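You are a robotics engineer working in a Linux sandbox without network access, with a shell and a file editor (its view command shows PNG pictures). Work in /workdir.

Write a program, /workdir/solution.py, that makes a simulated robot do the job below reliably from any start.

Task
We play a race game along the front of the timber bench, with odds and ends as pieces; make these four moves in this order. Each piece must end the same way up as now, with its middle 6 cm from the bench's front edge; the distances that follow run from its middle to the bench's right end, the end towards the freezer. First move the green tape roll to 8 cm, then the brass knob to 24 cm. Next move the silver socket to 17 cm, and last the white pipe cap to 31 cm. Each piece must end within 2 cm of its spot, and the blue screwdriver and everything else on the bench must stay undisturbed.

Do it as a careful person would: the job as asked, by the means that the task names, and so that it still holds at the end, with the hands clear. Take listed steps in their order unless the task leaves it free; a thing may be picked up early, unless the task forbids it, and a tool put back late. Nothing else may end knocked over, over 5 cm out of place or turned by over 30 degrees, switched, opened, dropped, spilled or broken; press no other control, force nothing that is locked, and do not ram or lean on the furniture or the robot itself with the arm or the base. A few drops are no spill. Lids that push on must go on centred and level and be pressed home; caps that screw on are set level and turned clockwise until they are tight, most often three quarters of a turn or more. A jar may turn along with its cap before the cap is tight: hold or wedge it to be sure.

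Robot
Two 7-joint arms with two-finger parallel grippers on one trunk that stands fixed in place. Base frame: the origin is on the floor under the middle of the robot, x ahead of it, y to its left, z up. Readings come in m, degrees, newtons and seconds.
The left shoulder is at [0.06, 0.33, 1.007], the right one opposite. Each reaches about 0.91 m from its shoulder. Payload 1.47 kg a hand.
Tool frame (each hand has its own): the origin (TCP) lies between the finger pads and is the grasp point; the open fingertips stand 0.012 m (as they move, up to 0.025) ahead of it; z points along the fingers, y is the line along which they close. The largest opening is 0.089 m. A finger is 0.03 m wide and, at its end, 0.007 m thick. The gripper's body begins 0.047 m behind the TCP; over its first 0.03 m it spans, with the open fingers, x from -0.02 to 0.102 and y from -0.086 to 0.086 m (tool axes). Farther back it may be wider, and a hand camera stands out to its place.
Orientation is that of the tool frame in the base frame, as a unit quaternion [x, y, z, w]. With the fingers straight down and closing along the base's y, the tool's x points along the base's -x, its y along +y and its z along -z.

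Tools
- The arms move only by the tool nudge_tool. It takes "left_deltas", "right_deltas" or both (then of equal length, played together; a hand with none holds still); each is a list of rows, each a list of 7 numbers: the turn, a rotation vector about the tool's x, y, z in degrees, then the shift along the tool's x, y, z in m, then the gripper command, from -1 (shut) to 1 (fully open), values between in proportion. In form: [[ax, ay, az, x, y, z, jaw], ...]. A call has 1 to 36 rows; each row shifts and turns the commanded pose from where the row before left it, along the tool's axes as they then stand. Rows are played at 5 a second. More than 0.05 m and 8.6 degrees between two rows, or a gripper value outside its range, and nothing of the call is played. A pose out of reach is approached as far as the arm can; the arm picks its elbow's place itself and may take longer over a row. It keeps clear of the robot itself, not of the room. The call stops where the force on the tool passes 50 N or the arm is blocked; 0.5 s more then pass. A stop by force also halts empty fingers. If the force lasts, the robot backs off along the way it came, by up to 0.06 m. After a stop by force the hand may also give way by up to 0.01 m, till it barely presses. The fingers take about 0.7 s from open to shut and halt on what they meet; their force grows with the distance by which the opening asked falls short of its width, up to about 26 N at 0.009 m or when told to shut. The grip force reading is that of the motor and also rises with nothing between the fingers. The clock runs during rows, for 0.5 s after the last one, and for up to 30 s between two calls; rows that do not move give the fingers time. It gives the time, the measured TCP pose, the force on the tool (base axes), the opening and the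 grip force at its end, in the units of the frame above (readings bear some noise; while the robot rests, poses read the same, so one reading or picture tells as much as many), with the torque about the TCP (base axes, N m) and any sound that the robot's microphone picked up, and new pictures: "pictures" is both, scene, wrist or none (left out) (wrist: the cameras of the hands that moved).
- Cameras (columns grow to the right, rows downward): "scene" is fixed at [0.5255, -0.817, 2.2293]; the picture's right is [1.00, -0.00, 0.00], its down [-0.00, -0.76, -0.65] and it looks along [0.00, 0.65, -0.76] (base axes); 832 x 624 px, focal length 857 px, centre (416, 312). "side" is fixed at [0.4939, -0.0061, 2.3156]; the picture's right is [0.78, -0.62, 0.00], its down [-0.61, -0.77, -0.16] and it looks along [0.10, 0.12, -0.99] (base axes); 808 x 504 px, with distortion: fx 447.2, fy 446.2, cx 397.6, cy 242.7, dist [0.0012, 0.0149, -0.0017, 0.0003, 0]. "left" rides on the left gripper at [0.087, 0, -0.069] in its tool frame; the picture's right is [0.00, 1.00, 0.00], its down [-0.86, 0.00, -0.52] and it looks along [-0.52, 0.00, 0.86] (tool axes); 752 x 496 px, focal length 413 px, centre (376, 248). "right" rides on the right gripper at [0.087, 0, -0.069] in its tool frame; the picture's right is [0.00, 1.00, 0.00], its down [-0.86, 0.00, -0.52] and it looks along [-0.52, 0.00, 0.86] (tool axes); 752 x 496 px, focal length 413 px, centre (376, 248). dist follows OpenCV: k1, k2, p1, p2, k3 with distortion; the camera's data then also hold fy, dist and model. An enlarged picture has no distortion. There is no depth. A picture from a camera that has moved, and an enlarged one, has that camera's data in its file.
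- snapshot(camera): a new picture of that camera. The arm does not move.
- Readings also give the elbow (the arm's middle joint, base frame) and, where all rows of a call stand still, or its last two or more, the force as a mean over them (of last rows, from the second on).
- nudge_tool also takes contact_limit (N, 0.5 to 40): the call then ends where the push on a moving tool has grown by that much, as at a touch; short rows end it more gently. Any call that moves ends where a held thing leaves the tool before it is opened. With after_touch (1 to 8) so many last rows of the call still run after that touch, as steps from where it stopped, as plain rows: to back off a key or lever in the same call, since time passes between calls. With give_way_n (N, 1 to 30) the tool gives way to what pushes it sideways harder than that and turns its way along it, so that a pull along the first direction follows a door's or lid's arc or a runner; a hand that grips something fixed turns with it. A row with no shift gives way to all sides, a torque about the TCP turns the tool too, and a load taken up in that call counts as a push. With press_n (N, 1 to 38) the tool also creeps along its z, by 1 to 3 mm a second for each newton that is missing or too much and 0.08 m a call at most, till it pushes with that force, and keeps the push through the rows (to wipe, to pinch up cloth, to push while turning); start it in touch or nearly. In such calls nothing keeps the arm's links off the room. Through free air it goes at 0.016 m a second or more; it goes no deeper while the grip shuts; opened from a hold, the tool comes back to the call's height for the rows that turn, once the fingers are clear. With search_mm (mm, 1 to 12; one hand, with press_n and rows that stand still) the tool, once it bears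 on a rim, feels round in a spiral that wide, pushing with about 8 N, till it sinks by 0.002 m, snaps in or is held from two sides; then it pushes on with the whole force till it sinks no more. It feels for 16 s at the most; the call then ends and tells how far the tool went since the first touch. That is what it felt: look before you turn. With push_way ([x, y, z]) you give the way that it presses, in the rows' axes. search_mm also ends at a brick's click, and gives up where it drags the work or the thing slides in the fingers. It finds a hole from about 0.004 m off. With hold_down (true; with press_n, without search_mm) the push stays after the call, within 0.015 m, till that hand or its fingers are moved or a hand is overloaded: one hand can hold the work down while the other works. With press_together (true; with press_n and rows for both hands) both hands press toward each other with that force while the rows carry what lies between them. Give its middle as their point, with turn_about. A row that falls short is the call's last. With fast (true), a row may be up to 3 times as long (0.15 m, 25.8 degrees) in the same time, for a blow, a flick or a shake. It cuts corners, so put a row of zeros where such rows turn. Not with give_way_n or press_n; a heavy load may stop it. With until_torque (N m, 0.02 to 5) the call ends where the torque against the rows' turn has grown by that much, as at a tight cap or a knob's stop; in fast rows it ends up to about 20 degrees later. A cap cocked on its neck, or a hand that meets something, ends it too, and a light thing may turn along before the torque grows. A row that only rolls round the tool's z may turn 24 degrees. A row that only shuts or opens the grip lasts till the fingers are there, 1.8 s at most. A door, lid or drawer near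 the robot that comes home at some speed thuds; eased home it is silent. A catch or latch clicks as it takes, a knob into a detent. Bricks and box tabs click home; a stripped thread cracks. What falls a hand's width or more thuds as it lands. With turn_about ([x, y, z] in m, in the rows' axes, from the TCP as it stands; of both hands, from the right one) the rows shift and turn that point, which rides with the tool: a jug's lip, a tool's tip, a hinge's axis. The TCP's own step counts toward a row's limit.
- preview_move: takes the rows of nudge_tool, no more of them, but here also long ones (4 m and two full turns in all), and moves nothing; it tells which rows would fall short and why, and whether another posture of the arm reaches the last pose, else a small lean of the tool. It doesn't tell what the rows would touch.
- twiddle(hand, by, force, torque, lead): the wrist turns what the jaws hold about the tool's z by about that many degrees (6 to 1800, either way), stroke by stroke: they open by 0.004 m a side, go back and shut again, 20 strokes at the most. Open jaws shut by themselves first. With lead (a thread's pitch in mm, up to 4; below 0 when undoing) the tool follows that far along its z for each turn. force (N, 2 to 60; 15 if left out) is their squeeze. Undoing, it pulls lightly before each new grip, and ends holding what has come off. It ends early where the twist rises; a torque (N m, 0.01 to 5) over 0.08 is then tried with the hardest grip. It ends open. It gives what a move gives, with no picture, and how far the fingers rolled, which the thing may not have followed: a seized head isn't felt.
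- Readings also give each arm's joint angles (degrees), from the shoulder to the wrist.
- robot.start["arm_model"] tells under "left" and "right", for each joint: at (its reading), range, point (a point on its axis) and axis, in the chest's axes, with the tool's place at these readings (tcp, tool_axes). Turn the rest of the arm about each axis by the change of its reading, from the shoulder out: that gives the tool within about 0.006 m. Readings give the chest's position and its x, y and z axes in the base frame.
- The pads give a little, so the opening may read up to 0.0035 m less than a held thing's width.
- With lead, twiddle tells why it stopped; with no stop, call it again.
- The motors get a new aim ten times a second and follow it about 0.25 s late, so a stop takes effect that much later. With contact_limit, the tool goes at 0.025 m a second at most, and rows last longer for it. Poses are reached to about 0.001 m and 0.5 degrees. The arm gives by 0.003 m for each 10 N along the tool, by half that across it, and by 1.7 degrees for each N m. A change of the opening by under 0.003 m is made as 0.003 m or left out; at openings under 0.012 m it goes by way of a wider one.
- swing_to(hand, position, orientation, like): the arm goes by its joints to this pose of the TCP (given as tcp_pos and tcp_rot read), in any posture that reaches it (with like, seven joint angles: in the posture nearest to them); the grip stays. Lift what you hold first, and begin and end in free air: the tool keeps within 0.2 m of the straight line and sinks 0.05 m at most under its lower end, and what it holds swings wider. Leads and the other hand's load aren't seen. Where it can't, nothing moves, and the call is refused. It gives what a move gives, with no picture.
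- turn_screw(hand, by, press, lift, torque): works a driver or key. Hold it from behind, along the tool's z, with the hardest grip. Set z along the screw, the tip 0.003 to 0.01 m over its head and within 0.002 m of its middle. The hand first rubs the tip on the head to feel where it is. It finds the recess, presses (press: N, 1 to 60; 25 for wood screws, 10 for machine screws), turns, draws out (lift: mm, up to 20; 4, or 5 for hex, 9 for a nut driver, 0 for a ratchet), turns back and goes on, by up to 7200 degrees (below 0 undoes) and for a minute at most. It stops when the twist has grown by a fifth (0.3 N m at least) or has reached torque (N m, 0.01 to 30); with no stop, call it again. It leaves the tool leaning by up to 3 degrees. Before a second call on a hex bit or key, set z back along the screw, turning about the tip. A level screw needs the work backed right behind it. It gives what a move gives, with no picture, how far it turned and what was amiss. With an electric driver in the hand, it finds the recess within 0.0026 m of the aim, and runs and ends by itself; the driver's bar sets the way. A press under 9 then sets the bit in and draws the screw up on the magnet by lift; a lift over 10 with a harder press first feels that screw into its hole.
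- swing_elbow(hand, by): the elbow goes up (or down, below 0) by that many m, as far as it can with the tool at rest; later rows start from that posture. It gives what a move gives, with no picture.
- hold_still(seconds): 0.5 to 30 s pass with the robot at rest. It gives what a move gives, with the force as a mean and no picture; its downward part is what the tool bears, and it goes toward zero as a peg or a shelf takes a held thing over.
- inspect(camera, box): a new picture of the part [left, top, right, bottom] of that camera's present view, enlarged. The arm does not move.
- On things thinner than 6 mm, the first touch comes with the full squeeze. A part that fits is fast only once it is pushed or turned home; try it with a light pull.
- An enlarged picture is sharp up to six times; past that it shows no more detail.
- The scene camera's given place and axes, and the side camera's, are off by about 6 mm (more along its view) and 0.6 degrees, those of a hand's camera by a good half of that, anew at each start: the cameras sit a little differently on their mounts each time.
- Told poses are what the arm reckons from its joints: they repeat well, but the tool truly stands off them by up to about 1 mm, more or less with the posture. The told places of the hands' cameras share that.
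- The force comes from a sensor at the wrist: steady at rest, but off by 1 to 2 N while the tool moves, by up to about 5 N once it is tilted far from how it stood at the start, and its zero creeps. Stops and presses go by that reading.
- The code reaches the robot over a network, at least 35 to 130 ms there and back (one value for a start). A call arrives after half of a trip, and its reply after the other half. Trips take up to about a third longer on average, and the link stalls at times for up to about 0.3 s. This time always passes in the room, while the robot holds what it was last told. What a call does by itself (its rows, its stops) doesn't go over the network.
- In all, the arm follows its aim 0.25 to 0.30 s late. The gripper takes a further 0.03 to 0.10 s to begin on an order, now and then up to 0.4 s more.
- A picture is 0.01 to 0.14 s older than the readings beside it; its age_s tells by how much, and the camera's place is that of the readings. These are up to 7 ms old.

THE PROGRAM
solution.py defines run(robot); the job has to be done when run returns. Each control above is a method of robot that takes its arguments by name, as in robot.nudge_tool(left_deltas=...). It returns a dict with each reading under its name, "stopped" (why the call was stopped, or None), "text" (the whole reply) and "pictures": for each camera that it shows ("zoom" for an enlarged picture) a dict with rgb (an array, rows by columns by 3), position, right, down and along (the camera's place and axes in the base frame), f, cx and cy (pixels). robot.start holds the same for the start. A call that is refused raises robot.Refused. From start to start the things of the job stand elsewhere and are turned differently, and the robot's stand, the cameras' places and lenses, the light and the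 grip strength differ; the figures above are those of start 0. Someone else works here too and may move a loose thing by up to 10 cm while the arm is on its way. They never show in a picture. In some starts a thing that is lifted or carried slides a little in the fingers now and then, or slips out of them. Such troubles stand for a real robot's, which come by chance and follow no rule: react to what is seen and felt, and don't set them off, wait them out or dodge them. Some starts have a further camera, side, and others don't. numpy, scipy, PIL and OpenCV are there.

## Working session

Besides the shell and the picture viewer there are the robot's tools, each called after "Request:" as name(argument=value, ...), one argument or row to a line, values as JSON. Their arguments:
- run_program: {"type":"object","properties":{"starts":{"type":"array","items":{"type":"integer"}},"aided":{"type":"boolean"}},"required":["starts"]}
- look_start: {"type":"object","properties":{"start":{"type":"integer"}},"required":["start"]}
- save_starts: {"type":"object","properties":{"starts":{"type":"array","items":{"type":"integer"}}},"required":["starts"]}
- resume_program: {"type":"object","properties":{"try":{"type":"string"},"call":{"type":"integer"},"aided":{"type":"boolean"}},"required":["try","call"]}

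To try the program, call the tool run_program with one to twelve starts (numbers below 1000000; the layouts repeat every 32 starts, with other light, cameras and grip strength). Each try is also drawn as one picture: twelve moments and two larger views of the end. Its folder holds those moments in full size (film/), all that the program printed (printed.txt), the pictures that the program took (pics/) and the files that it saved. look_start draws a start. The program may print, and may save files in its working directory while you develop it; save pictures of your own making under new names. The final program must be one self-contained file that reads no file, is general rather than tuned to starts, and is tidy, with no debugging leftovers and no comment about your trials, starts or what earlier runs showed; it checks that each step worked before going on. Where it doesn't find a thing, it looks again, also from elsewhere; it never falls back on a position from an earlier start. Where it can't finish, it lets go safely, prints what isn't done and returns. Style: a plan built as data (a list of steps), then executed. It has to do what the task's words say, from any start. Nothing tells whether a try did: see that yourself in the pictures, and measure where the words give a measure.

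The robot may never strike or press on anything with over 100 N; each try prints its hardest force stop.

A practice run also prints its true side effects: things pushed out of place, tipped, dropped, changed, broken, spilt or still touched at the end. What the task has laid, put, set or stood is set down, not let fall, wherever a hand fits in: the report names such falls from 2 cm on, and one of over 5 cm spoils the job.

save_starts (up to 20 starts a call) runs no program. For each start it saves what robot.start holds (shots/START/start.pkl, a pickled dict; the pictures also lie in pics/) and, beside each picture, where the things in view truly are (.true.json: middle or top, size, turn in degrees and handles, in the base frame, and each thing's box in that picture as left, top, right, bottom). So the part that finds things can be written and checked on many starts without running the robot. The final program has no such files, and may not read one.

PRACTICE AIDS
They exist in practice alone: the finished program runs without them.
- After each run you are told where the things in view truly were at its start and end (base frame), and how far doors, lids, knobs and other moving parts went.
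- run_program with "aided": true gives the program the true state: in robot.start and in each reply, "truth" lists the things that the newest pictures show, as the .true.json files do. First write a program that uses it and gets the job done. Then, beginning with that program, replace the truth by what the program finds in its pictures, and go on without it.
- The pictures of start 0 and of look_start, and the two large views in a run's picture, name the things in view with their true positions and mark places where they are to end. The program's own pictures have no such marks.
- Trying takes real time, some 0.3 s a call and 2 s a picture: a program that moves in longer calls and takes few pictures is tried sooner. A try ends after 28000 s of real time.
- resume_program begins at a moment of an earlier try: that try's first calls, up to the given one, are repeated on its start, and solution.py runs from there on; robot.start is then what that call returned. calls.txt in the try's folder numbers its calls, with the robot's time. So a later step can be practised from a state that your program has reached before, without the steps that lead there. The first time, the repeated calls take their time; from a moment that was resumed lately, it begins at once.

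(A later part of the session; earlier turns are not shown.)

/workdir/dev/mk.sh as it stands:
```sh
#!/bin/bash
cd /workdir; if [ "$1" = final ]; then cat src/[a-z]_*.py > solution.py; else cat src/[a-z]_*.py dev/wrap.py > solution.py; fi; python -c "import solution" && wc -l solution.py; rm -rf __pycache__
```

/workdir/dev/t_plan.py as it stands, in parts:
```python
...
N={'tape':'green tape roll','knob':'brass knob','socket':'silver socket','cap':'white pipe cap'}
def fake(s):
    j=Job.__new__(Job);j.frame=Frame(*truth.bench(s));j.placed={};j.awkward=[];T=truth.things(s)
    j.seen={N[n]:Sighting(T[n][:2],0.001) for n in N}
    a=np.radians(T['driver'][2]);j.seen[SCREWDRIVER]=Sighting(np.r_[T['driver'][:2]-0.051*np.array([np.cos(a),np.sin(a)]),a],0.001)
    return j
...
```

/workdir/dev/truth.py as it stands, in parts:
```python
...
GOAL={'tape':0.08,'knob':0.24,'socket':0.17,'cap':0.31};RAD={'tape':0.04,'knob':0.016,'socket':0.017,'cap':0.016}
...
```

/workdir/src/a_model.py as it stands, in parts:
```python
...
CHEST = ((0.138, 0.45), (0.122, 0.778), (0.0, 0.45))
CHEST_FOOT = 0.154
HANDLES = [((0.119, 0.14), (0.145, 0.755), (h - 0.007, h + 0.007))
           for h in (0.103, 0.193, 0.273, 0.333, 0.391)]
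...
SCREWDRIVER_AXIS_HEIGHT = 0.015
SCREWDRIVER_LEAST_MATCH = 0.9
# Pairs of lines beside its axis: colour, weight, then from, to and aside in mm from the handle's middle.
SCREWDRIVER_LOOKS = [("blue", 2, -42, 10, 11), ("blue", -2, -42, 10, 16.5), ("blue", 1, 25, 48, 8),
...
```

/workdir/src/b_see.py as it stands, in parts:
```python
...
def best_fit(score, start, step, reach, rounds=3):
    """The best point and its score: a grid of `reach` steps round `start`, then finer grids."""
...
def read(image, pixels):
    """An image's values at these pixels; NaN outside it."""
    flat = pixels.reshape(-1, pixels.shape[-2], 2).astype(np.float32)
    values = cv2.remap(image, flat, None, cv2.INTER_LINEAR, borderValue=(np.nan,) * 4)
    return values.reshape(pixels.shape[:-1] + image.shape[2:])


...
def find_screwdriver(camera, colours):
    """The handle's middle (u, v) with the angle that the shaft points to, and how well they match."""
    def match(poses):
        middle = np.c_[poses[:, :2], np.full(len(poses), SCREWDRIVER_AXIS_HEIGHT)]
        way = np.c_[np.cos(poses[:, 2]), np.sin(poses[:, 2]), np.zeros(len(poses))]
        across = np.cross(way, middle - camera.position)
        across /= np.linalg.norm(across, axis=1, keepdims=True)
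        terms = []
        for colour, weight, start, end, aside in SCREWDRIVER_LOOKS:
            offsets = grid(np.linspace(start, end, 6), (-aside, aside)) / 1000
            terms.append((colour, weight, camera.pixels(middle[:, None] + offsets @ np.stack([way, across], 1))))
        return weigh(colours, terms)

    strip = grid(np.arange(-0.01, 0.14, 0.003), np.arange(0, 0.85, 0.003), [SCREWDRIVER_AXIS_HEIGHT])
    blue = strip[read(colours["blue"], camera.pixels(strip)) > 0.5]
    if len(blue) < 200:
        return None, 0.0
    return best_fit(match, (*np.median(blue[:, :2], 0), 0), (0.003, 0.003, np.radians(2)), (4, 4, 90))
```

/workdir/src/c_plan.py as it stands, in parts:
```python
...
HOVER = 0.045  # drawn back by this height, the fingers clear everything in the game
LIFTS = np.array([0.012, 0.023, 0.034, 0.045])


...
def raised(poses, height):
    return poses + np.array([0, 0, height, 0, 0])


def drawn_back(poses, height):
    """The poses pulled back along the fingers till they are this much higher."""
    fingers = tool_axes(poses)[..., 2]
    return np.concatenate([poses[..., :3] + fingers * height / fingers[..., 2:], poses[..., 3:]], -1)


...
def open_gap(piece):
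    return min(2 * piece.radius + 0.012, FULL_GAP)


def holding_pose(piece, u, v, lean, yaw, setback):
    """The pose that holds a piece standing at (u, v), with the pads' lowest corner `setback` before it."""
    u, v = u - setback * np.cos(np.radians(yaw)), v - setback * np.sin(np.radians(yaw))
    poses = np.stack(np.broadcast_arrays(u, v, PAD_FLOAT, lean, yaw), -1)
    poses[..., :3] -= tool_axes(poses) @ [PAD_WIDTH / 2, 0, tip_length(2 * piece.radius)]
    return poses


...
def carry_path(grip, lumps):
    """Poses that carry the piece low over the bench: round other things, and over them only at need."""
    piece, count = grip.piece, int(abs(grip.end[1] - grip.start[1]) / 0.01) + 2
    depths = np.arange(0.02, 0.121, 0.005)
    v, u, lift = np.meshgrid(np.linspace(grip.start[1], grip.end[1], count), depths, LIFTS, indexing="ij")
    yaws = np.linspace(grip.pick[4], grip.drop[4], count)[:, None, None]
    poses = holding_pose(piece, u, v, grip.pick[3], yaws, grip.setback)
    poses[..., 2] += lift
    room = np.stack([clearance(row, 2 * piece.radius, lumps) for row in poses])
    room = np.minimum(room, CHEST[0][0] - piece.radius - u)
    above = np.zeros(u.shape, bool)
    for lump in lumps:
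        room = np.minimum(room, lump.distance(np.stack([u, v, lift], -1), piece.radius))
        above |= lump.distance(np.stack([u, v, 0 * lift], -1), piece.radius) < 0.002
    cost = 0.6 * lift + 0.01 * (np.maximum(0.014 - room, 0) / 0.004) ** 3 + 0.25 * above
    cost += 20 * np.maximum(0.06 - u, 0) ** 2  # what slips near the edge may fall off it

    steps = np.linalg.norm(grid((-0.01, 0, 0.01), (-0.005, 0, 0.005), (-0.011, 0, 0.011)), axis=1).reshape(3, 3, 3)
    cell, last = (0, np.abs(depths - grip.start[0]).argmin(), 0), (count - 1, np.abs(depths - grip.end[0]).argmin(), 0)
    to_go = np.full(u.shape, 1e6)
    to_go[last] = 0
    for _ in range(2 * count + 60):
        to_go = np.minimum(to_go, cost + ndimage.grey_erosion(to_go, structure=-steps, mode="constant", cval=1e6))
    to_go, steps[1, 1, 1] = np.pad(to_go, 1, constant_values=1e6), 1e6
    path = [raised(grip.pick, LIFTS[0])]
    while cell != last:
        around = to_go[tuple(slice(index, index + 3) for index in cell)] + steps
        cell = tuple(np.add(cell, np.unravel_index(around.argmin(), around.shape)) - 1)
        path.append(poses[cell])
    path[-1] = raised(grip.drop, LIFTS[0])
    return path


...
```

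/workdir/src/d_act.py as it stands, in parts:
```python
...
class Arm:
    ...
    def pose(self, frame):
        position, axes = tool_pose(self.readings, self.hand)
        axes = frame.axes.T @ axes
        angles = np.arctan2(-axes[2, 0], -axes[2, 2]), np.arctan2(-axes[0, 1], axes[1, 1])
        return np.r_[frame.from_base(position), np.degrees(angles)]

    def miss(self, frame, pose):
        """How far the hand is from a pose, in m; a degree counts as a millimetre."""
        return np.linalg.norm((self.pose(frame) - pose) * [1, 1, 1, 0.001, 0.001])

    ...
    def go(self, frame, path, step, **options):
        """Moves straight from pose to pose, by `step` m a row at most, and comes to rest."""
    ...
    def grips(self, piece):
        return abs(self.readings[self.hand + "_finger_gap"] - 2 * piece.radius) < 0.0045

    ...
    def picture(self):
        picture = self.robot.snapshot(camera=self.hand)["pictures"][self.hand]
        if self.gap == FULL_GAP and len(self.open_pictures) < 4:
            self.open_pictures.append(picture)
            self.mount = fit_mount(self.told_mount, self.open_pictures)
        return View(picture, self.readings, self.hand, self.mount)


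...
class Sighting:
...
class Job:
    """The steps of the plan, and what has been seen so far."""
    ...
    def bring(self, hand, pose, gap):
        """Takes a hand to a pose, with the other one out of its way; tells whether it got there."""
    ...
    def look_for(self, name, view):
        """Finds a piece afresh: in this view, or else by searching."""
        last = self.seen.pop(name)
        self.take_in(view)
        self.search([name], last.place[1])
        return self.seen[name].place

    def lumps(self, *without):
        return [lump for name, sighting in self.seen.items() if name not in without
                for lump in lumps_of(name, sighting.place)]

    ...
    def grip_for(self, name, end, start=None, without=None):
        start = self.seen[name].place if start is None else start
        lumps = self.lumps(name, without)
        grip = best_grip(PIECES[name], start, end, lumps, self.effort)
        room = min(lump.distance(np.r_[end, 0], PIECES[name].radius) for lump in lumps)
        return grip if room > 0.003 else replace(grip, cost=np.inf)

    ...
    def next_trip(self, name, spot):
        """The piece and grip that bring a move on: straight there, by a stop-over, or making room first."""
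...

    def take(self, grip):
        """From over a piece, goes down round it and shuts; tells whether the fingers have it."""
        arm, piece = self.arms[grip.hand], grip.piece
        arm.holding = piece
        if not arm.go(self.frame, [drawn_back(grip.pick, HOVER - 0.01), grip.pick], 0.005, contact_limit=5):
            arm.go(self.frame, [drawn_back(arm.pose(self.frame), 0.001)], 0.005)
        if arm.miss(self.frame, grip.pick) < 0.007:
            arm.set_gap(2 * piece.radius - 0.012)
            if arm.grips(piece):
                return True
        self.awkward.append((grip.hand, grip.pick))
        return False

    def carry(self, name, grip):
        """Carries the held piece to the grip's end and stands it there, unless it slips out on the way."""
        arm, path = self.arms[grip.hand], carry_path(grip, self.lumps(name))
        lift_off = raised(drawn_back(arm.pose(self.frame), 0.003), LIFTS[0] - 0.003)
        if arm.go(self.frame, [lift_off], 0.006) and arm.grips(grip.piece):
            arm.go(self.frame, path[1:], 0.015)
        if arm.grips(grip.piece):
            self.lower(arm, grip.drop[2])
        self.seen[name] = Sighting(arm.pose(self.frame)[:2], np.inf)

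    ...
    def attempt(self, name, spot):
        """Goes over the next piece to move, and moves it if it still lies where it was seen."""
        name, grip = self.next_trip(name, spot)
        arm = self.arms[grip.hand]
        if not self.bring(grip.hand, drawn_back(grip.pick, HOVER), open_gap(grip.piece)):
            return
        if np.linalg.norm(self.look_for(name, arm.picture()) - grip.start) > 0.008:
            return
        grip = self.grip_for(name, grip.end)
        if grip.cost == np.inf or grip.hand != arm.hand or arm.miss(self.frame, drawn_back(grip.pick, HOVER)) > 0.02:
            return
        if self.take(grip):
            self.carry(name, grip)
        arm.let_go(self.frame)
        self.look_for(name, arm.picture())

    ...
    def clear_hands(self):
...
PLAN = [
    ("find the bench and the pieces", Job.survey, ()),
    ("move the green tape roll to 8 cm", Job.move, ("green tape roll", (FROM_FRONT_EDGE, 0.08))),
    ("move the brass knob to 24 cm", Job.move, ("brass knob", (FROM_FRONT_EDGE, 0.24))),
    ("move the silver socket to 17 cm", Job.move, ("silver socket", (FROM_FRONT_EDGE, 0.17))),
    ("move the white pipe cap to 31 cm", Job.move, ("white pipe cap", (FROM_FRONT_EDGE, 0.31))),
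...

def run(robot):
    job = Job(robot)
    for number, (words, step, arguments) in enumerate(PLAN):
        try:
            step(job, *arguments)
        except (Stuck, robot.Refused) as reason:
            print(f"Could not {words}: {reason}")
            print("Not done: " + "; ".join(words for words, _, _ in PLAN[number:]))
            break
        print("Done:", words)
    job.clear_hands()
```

```bash
cd /workdir && grep -E "TRUTH|TRIP|BENCH|GUESS|driver|STOP" runs/010_start12/dev.txt | cut -c1-180; ls runs/010_start6/pics | head -30
```

```text
   GUESS 45.52 [ 0.5852 -0.3486]
   BENCH 44.99 [ 0.579  -0.3406] (np.float64(0.549583039931637),)
   BENCH 44.96 [ 0.5792 -0.3418] (np.float64(0.4784491352018493),)
      see driver [ 0.079  0.622 -1.575] q1.00 err [-1.1 -1.4] 
   TRIP green tape roll left c0.0 [0.036 0.259] [0.06 0.08] [ 0.039  0.259  0.022 25.     0.   ] [ 0.063  0.08   0.022 25.     0.   ]
   TRIP green tape roll left c0.0 [0.038 0.261] [0.06 0.08] [ 0.041  0.261  0.022 25.     0.   ] [ 0.063  0.08   0.022 25.     0.   ]
      TRUTH green tape roll [0.037 0.26  0.01 ] -> [0.037 0.261 0.022] tilt 1
      TRUTH green tape roll [0.037 0.261 0.022] -> [0.061 0.08  0.021] tilt 0
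      TRUTH green tape roll [0.061 0.08  0.021] -> [0.062 0.081 0.01 ] tilt 0
   TRIP brass knob left c0.0 [0.049 0.169] [0.06 0.24] [ 0.048  0.169  0.031 25.     0.   ] [ 0.059  0.24   0.031 25.     0.   ]
   TRIP brass knob left c0.0 [0.049 0.169] [0.06 0.24] [ 0.048  0.169  0.031 25.     0.   ] [ 0.059  0.24   0.031 25.     0.   ]
      TRUTH brass knob [0.05  0.169 0.014] -> [0.048 0.169 0.026] tilt 0
      TRUTH brass knob [0.048 0.169 0.026] -> [0.06  0.24  0.025] tilt 1
      TRUTH brass knob [0.06  0.24  0.025] -> [0.061 0.24  0.014] tilt 1
   TRIP silver socket left c2.7 [0.028 0.606] [0.06 0.17] [ 0.02   0.604  0.03  40.    15.   ] [ 0.052  0.17   0.03  40.     0.   ]
   TRIP silver socket left c2.7 [0.028 0.606] [0.06 0.17] [ 0.02   0.604  0.03  40.    15.   ] [ 0.052  0.17   0.03  40.     0.   ]
      TRUTH silver socket [0.029 0.607 0.015] -> [0.027 0.606 0.027] tilt 0
      TRUTH silver socket [0.027 0.606 0.027] -> [0.105 0.25  0.029] tilt 0
      TRUTH silver socket [0.105 0.25  0.029] -> [0.06  0.17  0.029] tilt 1
      TRUTH silver socket [0.06  0.17  0.029] -> [0.061 0.17  0.015] tilt 0
   TRIP white pipe cap left c0.0 [0.018 0.411] [0.06 0.31] [ 0.018  0.411  0.031 25.     0.   ] [ 0.059  0.31   0.031 25.     0.   ]
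   TRIP white pipe cap left c0.0 [0.019 0.411] [0.06 0.31] [ 0.018  0.411  0.031 25.     0.   ] [ 0.059  0.31   0.031 25.     0.   ]
      TRUTH white pipe cap [0.02  0.411 0.011] -> [0.018 0.411 0.023] tilt 0
      TRUTH white pipe cap [0.018 0.411 0.023] -> [0.061 0.31  0.022] tilt 0
      TRUTH white pipe cap [0.061 0.31  0.022] -> [0.061 0.31  0.011] tilt 0
END {'blue screwdriver': [0.0788, 0.6224, -1.5753], 'green tape roll': [0.06, 0.0796], 'brass knob': [0.0594, 0.2396], 'silver socket': [0.0588, 0.1702], 'white pipe cap': [0.0598,
000_left.json
000_left.png
000_right.json
000_right.png
000_scene.json
000_scene.png
000_side.json
000_side.png
004_right.json
004_right.png
006_right.json
006_right.png
010_left.json
010_left.png
013_left.json
013_left.png
015_left.json
015_left.png
018_left.json
018_left.png
022_right.json
022_right.png
026_left.json
026_left.png
030_right.json
030_right.png
034_left.json
034_left.png
038_right.json
038_right.png
```

```bash
cd /workdir && python - <<'EOF'
def sub(f,a,b):
    s=open(f).read();assert s.count(a)==1,(f,a,s.count(a));open(f,'w').write(s.replace(a,b))
sub('src/a_model.py',"SCREWDRIVER_LEAST_MATCH = 0.9\n","SCREWDRIVER_LEAST_MATCH = 0.75\n")
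sub('src/a_model.py',"CHEST_FOOT = 0.154\n","CHEST_FOOT = 0.154  # the drawers overhang it, so a low thing may lie partly under them\n")
sub('src/b_see.py',"""    return best_fit(match, (*np.median(blue[:, :2], 0), 0), (0.003, 0.003, np.radians(2)), (4, 4, 90))
""","""    pose, score = best_fit(match, (*np.median(blue[:, :2], 0), 0), (0.003, 0.003, np.radians(2)), (4, 4, 90))
    # Seen from aside or from low down, other things can pass for its shaft.
    square_on = camera.position[2] > 0.14 and abs(camera.position[1] - pose[1]) < 0.13
    return pose, score if square_on else score - 0.18
""")
sub('src/c_plan.py',"LIFTS = np.array([0.012, 0.023, 0.034, 0.045])\n","LIFTS = np.array([0, 0.012, 0.023, 0.034, 0.045])\n")
sub('src/c_plan.py',"""    room = np.minimum(room, CHEST[0][0] - piece.radius - u)
""","""    room = np.minimum(room, np.where(lift > 0, CHEST[0][0], CHEST_FOOT) - piece.radius - u)
""")
sub('src/c_plan.py',"""    cost = 0.6 * lift + 0.01 * (np.maximum(0.014 - room, 0) / 0.004) ** 3 + 0.25 * above
""","""    cost = np.where(lift > 0, 0.6 * lift, 0.1) + 0.01 * (np.maximum(0.014 - room, 0) / 0.004) ** 3 + 0.25 * above
""")
sub('src/c_plan.py',"""(count - 1, np.abs(depths - grip.end[0]).argmin(), 0)""","""(count - 1, np.abs(depths - grip.end[0]).argmin(), 1)""")
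sub('src/c_plan.py',"""    path = [raised(grip.pick, LIFTS[0])]
""","""    path = []
""")
sub('src/c_plan.py',"""    path[-1] = raised(grip.drop, LIFTS[0])
""","""    path[-1] = raised(grip.drop, LIFTS[1])
""")
sub('src/d_act.py',"""        lift_off = raised(drawn_back(arm.pose(self.frame), 0.003), LIFTS[0] - 0.003)
        if arm.go(self.frame, [lift_off], 0.006) and arm.grips(grip.piece):
            arm.go(self.frame, path[1:], 0.015)
""","""        arm.go(self.frame, path, 0.015)
""")
sub('src/d_act.py',"""        arm = self.arms[grip.hand]
        if not self.bring(grip.hand, drawn_back(grip.pick, HOVER), open_gap(grip.piece)):
            return
        if np.linalg.norm(self.look_for(name, arm.picture()) - grip.start) > 0.008:
            return
        grip = self.grip_for(name, grip.end)
        if grip.cost == np.inf or grip.hand != arm.hand or arm.miss(self.frame, drawn_back(grip.pick, HOVER)) > 0.02:
            return
        if self.take(grip):
""","""        if not self.hover(grip):
            return
        if np.linalg.norm(self.look_for(name, self.arms[grip.hand].picture()) - grip.start) > 0.008:
            return
        grip = self.grip_for(name, grip.end)
        if grip.cost == np.inf or not self.hover(grip):
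            return
        arm = self.arms[grip.hand]
        if self.take(grip):
""")
sub('src/d_act.py',"""    def take(self, grip):
""","""    def hover(self, grip):
        return self.bring(grip.hand, drawn_back(grip.pick, HOVER), open_gap(grip.piece))

    def take(self, grip):
""")
sub('src/d_act.py',"[drawn_back(grip.pick, HOVER - 0.01), grip.pick], 0.005","[grip.pick], 0.005")
EOF
cat > dev/t_path.py <<'EOF'
from t_plan import *
import matplotlib
EOF
cat > dev/t_path.py <<'EOF'
from t_plan import *
rows=[]
for s in [int(a) for a in sys.argv[1:]]:
    j=fake(s);tiles=[]
    for n,name in N.items():
        spot=np.array([0.06,truth.GOAL[n]]);nm,g=j.next_trip(name,spot);L=j.lumps(nm);P=np.array(carry_path(g,L))
        K=500;im=np.full((int(0.17*K),int(0.8*K),3),255,np.uint8);px=lambda p:(int((0.8-p[1])*K),int((0.16-p[0])*K))
        cv2.line(im,px((0,0)),px((0,0.8)),(0,0,0));cv2.line(im,px((0.138,0.122)),px((0.138,0.778)),(0,0,0))
        for l in L:
            cv2.line(im,px(l.start),px(l.end),(160,160,160),max(1,int(2*l.radius*K)))
        for p in np.vstack([g.pick,P]):
            q=holding_pose(g.piece,0,0,p[3],p[4],g.setback);c=p[:2]-q[:2];lift=p[2]-q[2]
            cv2.circle(im,px(c),int(g.piece.radius*K),[(0,0,0),(0,180,0),(255,0,0),(0,140,255),(0,0,255)][int(round(lift/0.0112))])
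        cv2.putText(im,f'{s} {n}',(2,12),0,0.4,(0,0,0));tiles.append(im);j.seen[nm]=Sighting(g.end,0.001)
    rows.append(np.hstack(tiles))
cv2.imwrite('/workdir/viz/paths.png',np.vstack(rows))
EOF
python dev/t_path.py 1 4 6 7 9 10 12 15 18 21 26 30
```

```text
(no output)
```

View /workdir/viz/paths.png

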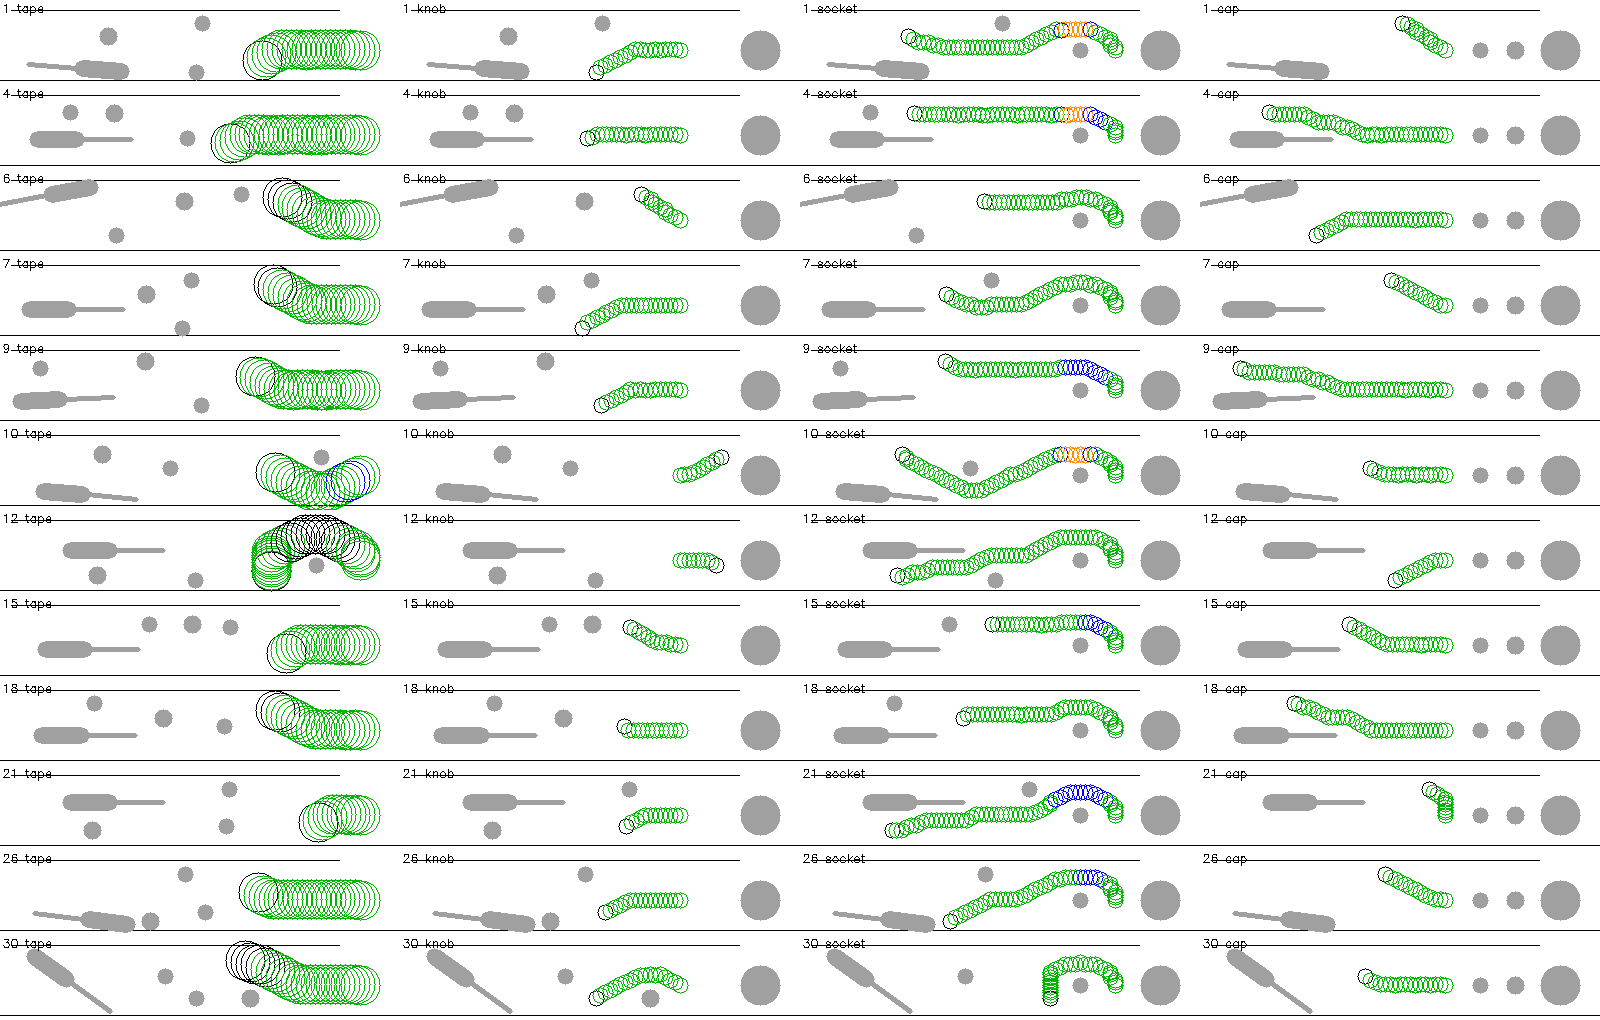

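```bash
cd /workdir && cat > dev/ed.py <<'EOF'
def sub(f,a,b):
    f='/workdir/'+f;s=open(f).read();assert s.count(a)==1,(f,a,s.count(a));open(f,'w').write(s.replace(a,b))
EOF
cd dev && python - <<'EOF'
from ed import sub
sub('src/c_plan.py',"""    room = np.minimum(room, np.where(lift > 0, CHEST[0][0], CHEST_FOOT) - piece.radius - u)
""","""    # A piece that lies partly under the drawers has to slide out before it is lifted.
    sliding_out = (lift == 0) & (u < grip.start[0] + 0.003)
    room = np.where(sliding_out, room, np.minimum(room, CHEST[0][0] - piece.radius - u))
""")
sub('src/d_act.py',"""def run(robot):
    job = Job(robot)
    for number, (words, step, arguments) in enumerate(PLAN):
        try:
            step(job, *arguments)
        except (Stuck, robot.Refused) as reason:
            print(f"Could not {words}: {reason}")
            print("Not done: " + "; ".join(words for words, _, _ in PLAN[number:]))
            break
        print("Done:", words)
    job.clear_hands()""","""def run(robot):
    job = Job(robot)
    for number, (words, step, arguments) in enumerate(PLAN):
        try:
            step(job, *arguments)
        except (Stuck, robot.Refused) as reason:
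            print(f"Could not {words}: {reason}")
            print("Not done: " + "; ".join(words for words, _, _ in PLAN[number:]))
            break
    else:
        print("All four pieces stand on their spots.")
    job.clear_hands()""")
EOF
cd .. && python dev/t_path.py 12 30 && dev/mk.sh
```

```text
942 solution.py
```

Request:
run_program(
  starts=[30,26,20,63,37,23,36,10,40,46],
  aided=true,
)

```text
start 30: the program ran to its end; ended at 133 s after 64 calls; force stops 0; side effects: none; picture: runs/011_start30/film.png
truly, at the start (base frame, m): tape roll middle [0.689, -0.081, 1.08], turned 0.0 degrees; cabinet knob middle [0.614, 0.018, 1.083], turned -19.0 degrees; socket middle [0.614, -0.091, 1.085], turned 69.0 degrees; pipe cap middle [0.657, 0.079, 1.081], turned 83.0 degrees; screwdriver middle [0.644, 0.269, 1.085], turned -126.0 degrees
truly, at the end (base frame, m): tape roll middle [0.64, -0.313, 1.08], turned -9.0 degrees; cabinet knob middle [0.643, -0.153, 1.083], turned -17.0 degrees; socket middle [0.64, -0.222, 1.085], turned 64.0 degrees; pipe cap middle [0.639, -0.083, 1.081], turned 68.0 degrees; screwdriver middle [0.644, 0.269, 1.085], turned -126.0 degrees; screwdriver middle [0.61, 0.5, 1.085], turned -90.0 degrees
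truly, parts that move: black chest second drawer slides from 0 (shut) to 213 (open) mm: 0 at the start, 0 to 0 on the way, 0 at the end; black chest third drawer slides from 0 (shut) to 213 (open) mm: 0 at the start, 0 to 0 on the way, 0 at the end; black chest bottom drawer slides from 0 (shut) to 213 (open) mm: 0 at the start, 0 to 0 on the way, 0 at the end; black chest fourth drawer slides from 0 (shut) to 213 (open) mm: 0 at the start, 0 to 0 on the way, 0 at the end; black chest top drawer slides from 0 (shut) to 213 (open) mm: 0 at the start, 0 to 0 on the way, 0 at the end
All four pieces stand on their spots.
calls 64 clock 133.2 cpu 19 stops 0 awk 0 frame -0.16 [ 0.5795 -0.3907]

start 26: the program ran to its end; ended at 238 s after 137 calls; force stops 0; side effects: none; picture: runs/011_start26/film.png
truly, at the start (base frame, m): tape roll middle [0.504, 0.422, 1.08], turned 138.0 degrees; cabinet knob middle [0.401, 0.47, 1.083], turned -172.0 degrees; socket middle [0.309, 0.535, 1.085], turned 54.0 degrees; pipe cap middle [0.426, 0.552, 1.081], turned -88.0 degrees; screwdriver middle [0.218, 0.633, 1.085], turned 128.0 degrees; black chest second drawer middle [0.485, 0.641, 1.22], slid to 0.0 (shut 0.0, open 0.213); black chest third drawer middle [0.486, 0.642, 1.305], slid to 0.0 (shut 0.0, open 0.213); black chest bottom drawer middle [0.484, 0.64, 1.126], slid to 0.0 (shut 0.0, open 0.213); black chest fourth drawer middle [0.489, 0.645, 1.377], slid to 0.0 (shut 0.0, open 0.213); black chest top drawer middle [0.489, 0.645, 1.436], slid to 0.0 (shut 0.0, open 0.213); work glove middle [0.443, 0.825, 1.496], turned -45.0 degrees; work glove middle [0.443, 0.827, 1.523], turned -42.0 degrees; hardware pack middle [0.696, 0.52,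 1.55], turned -45.0 degrees
truly, at the end (base frame, m): tape roll middle [0.638, 0.267, 1.08], turned 161.0 degrees; cabinet knob middle [0.523, 0.38, 1.083], turned -166.0 degrees; socket middle [0.574, 0.331, 1.085], turned 37.0 degrees; pipe cap middle [0.477, 0.432, 1.081], turned -88.0 degrees; screwdriver middle [0.218, 0.633, 1.085], turned 128.0 degrees; black chest second drawer middle [0.485, 0.641, 1.22], slid to 0.0 (shut 0.0, open 0.213); black chest third drawer middle [0.486, 0.642, 1.305], slid to 0.0 (shut 0.0, open 0.213); black chest bottom drawer middle [0.484, 0.64, 1.126], slid to 0.0 (shut 0.0, open 0.213); black chest fourth drawer middle [0.489, 0.645, 1.377], slid to 0.0 (shut 0.0, open 0.213); black chest top drawer middle [0.489, 0.645, 1.436], slid to 0.0 (shut 0.0, open 0.213)
truly, parts that move: black chest second drawer slides from 0 (shut) to 213 (open) mm: 0 at the start, 0 to 0 on the way, 0 at the end; black chest third drawer slides from 0 (shut) to 213 (open) mm: 0 at the start, 0 to 0 on the way, 0 at the end; black chest bottom drawer slides from 0 (shut) to 213 (open) mm: 0 at the start, 0 to 0 on the way, 0 at the end; black chest fourth drawer slides from 0 (shut) to 213 (open) mm: 0 at the start, 0 to 0 on the way, 0 at the end; black chest top drawer slides from 0 (shut) to 213 (open) mm: 0 at the start, 0 to 0 on the way, 0 at the end
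All four pieces stand on their spots.
calls 137 clock 238.0 cpu 37 stops 1 awk 10 frame 44.9 [ 0.5792 -0.3403]

start 20: the program ran to its end; ended at 115 s after 62 calls; force stops 0; side effects: none; picture: runs/011_start20/film.png
truly, at the start (base frame, m): tape roll middle [0.617, -0.135, 1.08], turned -4.0 degrees; cabinet knob middle [0.581, -0.013, 1.083], turned -11.0 degrees; socket middle [0.65, -0.04, 1.085], turned 76.0 degrees; pipe cap middle [0.564, 0.045, 1.081], turned -80.0 degrees; screwdriver middle [0.584, 0.199, 1.085], turned 107.0 degrees; black chest second drawer middle [0.746, 0.06, 1.22], slid to 0.0 (shut 0.0, open 0.213); black chest third drawer middle [0.748, 0.06, 1.305], slid to 0.0 (shut 0.0, open 0.213)
truly, at the end (base frame, m): tape roll middle [0.59, -0.31, 1.08], turned -14.0 degrees; cabinet knob middle [0.592, -0.15, 1.083], turned 4.0 degrees; socket middle [0.593, -0.22, 1.085], turned 70.0 degrees; pipe cap middle [0.59, -0.079, 1.081], turned -80.0 degrees; screwdriver middle [0.584, 0.199, 1.085], turned 107.0 degrees; screwdriver middle [0.56, 0.5, 1.085], turned -90.0 degrees; hardware pack middle [0.67, 0.5, 1.125], turned -76.0 degrees
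truly, parts that move: black chest second drawer slides from 0 (shut) to 213 (open) mm: 0 at the start, 0 to 0 on the way, 0 at the end; black chest third drawer slides from 0 (shut) to 213 (open) mm: 0 at the start, 0 to 0 on the way, 0 at the end; black chest bottom drawer slides from 0 (shut) to 213 (open) mm: 0 at the start, 0 to 0 on the way, 0 at the end; black chest fourth drawer slides from 0 (shut) to 213 (open) mm: 0 at the start, 0 to 0 on the way, 0 at the end; black chest top drawer slides from 0 (shut) to 213 (open) mm: 0 at the start, 0 to 0 on the way, 0 at the end
All four pieces stand on their spots.
calls 62 clock 115.2 cpu 18 stops 1 awk 0 frame -0.02 [ 0.5305 -0.3897]

start 63: the program ran to its end; ended at 129 s after 62 calls; force stops 0; side effects: none; picture: runs/011_start63/film.png
truly, at the start (base frame, m): tape roll middle [0.401, -0.59, 1.08], turned -164.0 degrees; cabinet knob middle [0.484, -0.47, 1.083], turned -112.0 degrees; socket middle [0.546, -0.39, 1.085], turned 179.0 degrees; pipe cap middle [0.793, -0.254, 1.081], turned 167.0 degrees; screwdriver middle [0.664, -0.297, 1.085], turned -135.0 degrees; black chest second drawer middle [0.676, -0.52, 1.22], slid to 0.0 (shut 0.0, open 0.213); black chest third drawer middle [0.677, -0.521, 1.305], slid to 0.0 (shut 0.0, open 0.213); black chest bottom drawer middle [0.676, -0.52, 1.126], slid to 0.0 (shut 0.0, open 0.213); black chest fourth drawer middle [0.68, -0.524, 1.377], slid to 0.0 (shut 0.0, open 0.213); black chest top drawer middle [0.68, -0.524, 1.436], slid to 0.0 (shut 0.0, open 0.213)
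truly, at the end (base frame, m): tape roll middle [0.303, -0.672, 1.08], turned 179.0 degrees; cabinet knob middle [0.416, -0.558, 1.083], turned -118.0 degrees; socket middle [0.368, -0.61, 1.085], turned 169.0 degrees; pipe cap middle [0.793, -0.254, 1.081], turned 167.0 degrees; screwdriver middle [0.664, -0.297, 1.085], turned -135.0 degrees; black chest second drawer middle [0.676, -0.52, 1.22], slid to 0.0 (shut 0.0, open 0.213); black chest third drawer middle [0.677, -0.521, 1.305], slid to 0.0 (shut 0.0, open 0.213); black chest bottom drawer middle [0.676, -0.52, 1.126], slid to 0.0 (shut 0.0, open 0.213); black chest fourth drawer middle [0.68, -0.524, 1.377], slid to 0.0 (shut 0.0, open 0.213)
truly, parts that move: black chest second drawer slides from 0 (shut) to 213 (open) mm: 0 at the start, 0 to 0 on the way, 0 at the end; black chest third drawer slides from 0 (shut) to 213 (open) mm: 0 at the start, 0 to 0 on the way, 0 at the end; black chest bottom drawer slides from 0 (shut) to 213 (open) mm: 0 at the start, 0 to 0 on the way, 0 at the end; black chest fourth drawer slides from 0 (shut) to 213 (open) mm: 0 at the start, 0 to 0 on the way, 0 at the end; black chest top drawer slides from 0 (shut) to 213 (open) mm: 0 at the start, 0 to 0 on the way, 0 at the end
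Could not move the white pipe cap to 31 cm: it won't stay on its spot
Not done: move the white pipe cap to 31 cm; check that every piece stands on its spot
calls 62 clock 128.9 cpu 36 stops 0 awk 14 frame -45.0 [ 0.6295 -0.3411]

start 37: the program ran to its end; ended at 143 s after 65 calls; force stops 0; side effects: none; picture: runs/011_start37/film.png
truly, at the start (base frame, m): tape roll middle [0.676, -0.129, 1.08], turned -90.0 degrees; cabinet knob middle [0.608, -0.021, 1.083], turned 167.0 degrees; socket middle [0.668, -0.017, 1.085], turned 95.0 degrees; pipe cap middle [0.701, 0.218, 1.081], turned 160.0 degrees; screwdriver middle [0.63, 0.212, 1.085], turned -90.0 degrees
truly, at the end (base frame, m): tape roll middle [0.639, -0.361, 1.08], turned -105.0 degrees; cabinet knob middle [0.638, -0.201, 1.083], turned 162.0 degrees; socket middle [0.64, -0.271, 1.085], turned 68.0 degrees; pipe cap middle [0.642, -0.132, 1.081], turned 144.0 degrees; screwdriver middle [0.63, 0.212, 1.085], turned -90.0 degrees; screwdriver middle [0.61, 0.45, 1.085], turned -90.0 degrees; hardware pack middle [0.72, 0.45, 1.125], turned -76.0 degrees
truly, parts that move: black chest second drawer slides from 0 (shut) to 213 (open) mm: 0 at the start, 0 to 0 on the way, 0 at the end; black chest third drawer slides from 0 (shut) to 213 (open) mm: 0 at the start, 0 to 0 on the way, 0 at the end; black chest bottom drawer slides from 0 (shut) to 213 (open) mm: -0 at the start, -0 to -0 on the way, -0 at the end; black chest fourth drawer slides from 0 (shut) to 213 (open) mm: 0 at the start, 0 to 0 on the way, 0 at the end; black chest top drawer slides from 0 (shut) to 213 (open) mm: 0 at the start, 0 to 0 on the way, 0 at the end
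All four pieces stand on their spots.
calls 65 clock 142.6 cpu 20 stops 0 awk 0 frame -0.07 [ 0.5793 -0.4401]

start 23: the program ran to its end; ended at 140 s after 67 calls; force stops 0; side effects: none; picture: runs/011_start23/film.png
truly, at the start (base frame, m): tape roll middle [0.627, -0.09, 1.08], turned -24.0 degrees; cabinet knob middle [0.64, 0.01, 1.083], turned 68.0 degrees; socket middle [0.615, 0.106, 1.085], turned -21.0 degrees; pipe cap middle [0.579, 0.019, 1.081], turned -20.0 degrees; screwdriver middle [0.58, 0.261, 1.085], turned -90.0 degrees; screwdriver middle [0.789, -0.21, 1.297], turned 0.0 degrees; black chest third drawer middle [0.748, 0.06, 1.305], slid to 0.0 (shut 0.0, open 0.213); black chest second drawer middle [0.746, 0.06, 1.22], slid to 0.0 (shut 0.0, open 0.213)
truly, at the end (base frame, m): tape roll middle [0.591, -0.304, 1.08], turned -34.0 degrees; cabinet knob middle [0.59, -0.144, 1.083], turned 69.0 degrees; socket middle [0.592, -0.214, 1.085], turned -41.0 degrees; pipe cap middle [0.592, -0.074, 1.081], turned -21.0 degrees; screwdriver middle [0.58, 0.261, 1.085], turned -90.0 degrees; screwdriver middle [0.56, 0.5, 1.085], turned -90.0 degrees; hardware pack middle [0.67, 0.5, 1.125], turned -76.0 degrees
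truly, parts that move: black chest third drawer slides from 0 (shut) to 213 (open) mm: 0 at the start, 0 to 0 on the way, 0 at the end; black chest second drawer slides from 0 (shut) to 213 (open) mm: 0 at the start, 0 to 0 on the way, 0 at the end; black chest bottom drawer slides from 0 (shut) to 213 (open) mm: 0 at the start, 0 to 0 on the way, 0 at the end; black chest fourth drawer slides from 0 (shut) to 213 (open) mm: 0 at the start, 0 to 0 on the way, 0 at the end; black chest top drawer slides from 0 (shut) to 213 (open) mm: 0 at the start, 0 to 0 on the way, 0 at the end
All four pieces stand on their spots.
calls 67 clock 140.4 cpu 19 stops 0 awk 0 frame -0.09 [ 0.5299 -0.3835]

start 36: the program ran to its end; ended at 155 s after 66 calls; force stops 0; side effects: none; picture: runs/011_start36/film.png
truly, at the start (base frame, m): tape roll middle [0.672, -0.05, 1.08], turned -177.0 degrees; cabinet knob middle [0.682, 0.035, 1.083], turned -180.0 degrees; socket middle [0.733, 0.181, 1.085], turned 61.0 degrees; pipe cap middle [0.736, 0.27, 1.081], turned 167.0 degrees; screwdriver middle [0.68, 0.246, 1.085], turned -90.0 degrees
truly, at the end (base frame, m): tape roll middle [0.691, -0.312, 1.08], turned 158.0 degrees; cabinet knob middle [0.692, -0.152, 1.083], turned 165.0 degrees; socket middle [0.687, -0.219, 1.085], turned 31.0 degrees; pipe cap middle [0.692, -0.083, 1.081], turned 139.0 degrees; screwdriver middle [0.68, 0.246, 1.085], turned -90.0 degrees; screwdriver middle [0.66, 0.5, 1.085], turned -90.0 degrees
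truly, parts that move: black chest second drawer slides from 0 (shut) to 213 (open) mm: 0 at the start, 0 to 0 on the way, 0 at the end; black chest third drawer slides from 0 (shut) to 213 (open) mm: 0 at the start, 0 to 0 on the way, 0 at the end; black chest bottom drawer slides from 0 (shut) to 213 (open) mm: 0 at the start, 0 to 0 on the way, 0 at the end; black chest fourth drawer slides from 0 (shut) to 213 (open) mm: 0 at the start, 0 to 0 on the way, 0 at the end; black chest top drawer slides from 0 (shut) to 213 (open) mm: 0 at the start, 0 to 0 on the way, 0 at the end
All four pieces stand on their spots.
calls 66 clock 154.9 cpu 21 stops 0 awk 0 frame -0.02 [ 0.6295 -0.3909]

start 10: the program ran to its end; ended at 142 s after 65 calls; force stops 0; side effects: none; picture: runs/011_start10/film.png
truly, at the start (base frame, m): tape roll middle [0.646, -0.141, 1.08], turned 171.0 degrees; cabinet knob middle [0.676, -0.233, 1.083], turned 65.0 degrees; socket middle [0.681, 0.206, 1.085], turned 156.0 degrees; pipe cap middle [0.654, 0.07, 1.081], turned 106.0 degrees; screwdriver middle [0.6, 0.234, 1.085], turned -95.0 degrees
truly, at the end (base frame, m): tape roll middle [0.638, -0.311, 1.08], turned 161.0 degrees; cabinet knob middle [0.64, -0.151, 1.083], turned 70.0 degrees; socket middle [0.643, -0.223, 1.085], turned 126.0 degrees; pipe cap middle [0.643, -0.082, 1.081], turned 93.0 degrees; screwdriver middle [0.6, 0.234, 1.085], turned -95.0 degrees; screwdriver middle [0.61, 0.5, 1.085], turned -90.0 degrees
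truly, parts that move: black chest second drawer slides from 0 (shut) to 213 (open) mm: 0 at the start, 0 to 0 on the way, 0 at the end; black chest third drawer slides from 0 (shut) to 213 (open) mm: 0 at the start, 0 to 0 on the way, 0 at the end; black chest bottom drawer slides from 0 (shut) to 213 (open) mm: 0 at the start, 0 to 0 on the way, 0 at the end; black chest fourth drawer slides from 0 (shut) to 213 (open) mm: 0 at the start, 0 to 0 on the way, 0 at the end; black chest top drawer slides from 0 (shut) to 213 (open) mm: 0 at the start, 0 to 0 on the way, 0 at the end
All four pieces stand on their spots.
calls 65 clock 142.2 cpu 19 stops 0 awk 0 frame 0.04 [ 0.5784 -0.3914]

start 40: the program ran to its end; ended at 138 s after 65 calls; force stops 0; side effects: none; picture: runs/011_start40/film.png
truly, at the start (base frame, m): tape roll middle [0.667, -0.124, 1.08], turned -98.0 degrees; cabinet knob middle [0.614, 0.033, 1.083], turned 153.0 degrees; socket middle [0.687, 0.077, 1.085], turned -92.0 degrees; pipe cap middle [0.645, 0.132, 1.081], turned -43.0 degrees; screwdriver middle [0.63, 0.268, 1.085], turned -90.0 degrees
truly, at the end (base frame, m): tape roll middle [0.641, -0.312, 1.08], turned -108.0 degrees; cabinet knob middle [0.641, -0.152, 1.083], turned 148.0 degrees; socket middle [0.641, -0.221, 1.085], turned -102.0 degrees; pipe cap middle [0.64, -0.081, 1.081], turned -72.0 degrees; screwdriver middle [0.63, 0.268, 1.085], turned -90.0 degrees; screwdriver middle [0.61, 0.5, 1.085], turned -90.0 degrees
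truly, parts that move: black chest second drawer slides from 0 (shut) to 213 (open) mm: 0 at the start, 0 to 0 on the way, 0 at the end; black chest third drawer slides from 0 (shut) to 213 (open) mm: 0 at the start, 0 to 0 on the way, 0 at the end; black chest bottom drawer slides from 0 (shut) to 213 (open) mm: 0 at the start, 0 to 0 on the way, 0 at the end; black chest fourth drawer slides from 0 (shut) to 213 (open) mm: 0 at the start, 0 to 0 on the way, 0 at the end; black chest top drawer slides from 0 (shut) to 213 (open) mm: 0 at the start, 0 to 0 on the way, 0 at the end
All four pieces stand on their spots.
calls 65 clock 137.9 cpu 19 stops 0 awk 0 frame -0.03 [ 0.5796 -0.3908]

start 46: the program ran to its end; ended at 138 s after 64 calls; force stops 0; side effects: none; picture: runs/011_start46/film.png
truly, at the start (base frame, m): tape roll middle [0.587, -0.161, 1.08], turned -122.0 degrees; cabinet knob middle [0.558, -0.05, 1.083], turned -90.0 degrees; socket middle [0.618, 0.159, 1.085], turned 72.0 degrees; pipe cap middle [0.606, 0.216, 1.081], turned 28.0 degrees; screwdriver middle [0.548, 0.18, 1.085], turned -90.0 degrees; black chest second drawer middle [0.746, 0.06, 1.22], slid to 0.0 (shut 0.0, open 0.213); black chest third drawer middle [0.748, 0.06, 1.305], slid to 0.0 (shut 0.0, open 0.213)
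truly, at the end (base frame, m): tape roll middle [0.59, -0.311, 1.08], turned -131.0 degrees; cabinet knob middle [0.591, -0.151, 1.083], turned -96.0 degrees; socket middle [0.594, -0.223, 1.085], turned 39.0 degrees; pipe cap middle [0.589, -0.08, 1.081], turned 13.0 degrees; screwdriver middle [0.548, 0.18, 1.085], turned -90.0 degrees; screwdriver middle [0.56, 0.5, 1.085], turned -90.0 degrees; hardware pack middle [0.67, 0.5, 1.125], turned -76.0 degrees
truly, parts that move: black chest second drawer slides from 0 (shut) to 213 (open) mm: 0 at the start, 0 to 0 on the way, 0 at the end; black chest third drawer slides from 0 (shut) to 213 (open) mm: 0 at the start, 0 to 0 on the way, 0 at the end; black chest bottom drawer slides from 0 (shut) to 213 (open) mm: 0 at the start, 0 to 0 on the way, 0 at the end; black chest fourth drawer slides from 0 (shut) to 213 (open) mm: 0 at the start, 0 to 0 on the way, 0 at the end; black chest top drawer slides from 0 (shut) to 213 (open) mm: 0 at the start, 0 to 0 on the way, 0 at the end
All four pieces stand on their spots.
calls 64 clock 137.9 cpu 20 stops 1 awk 0 frame 0.05 [ 0.5287 -0.3905]
```

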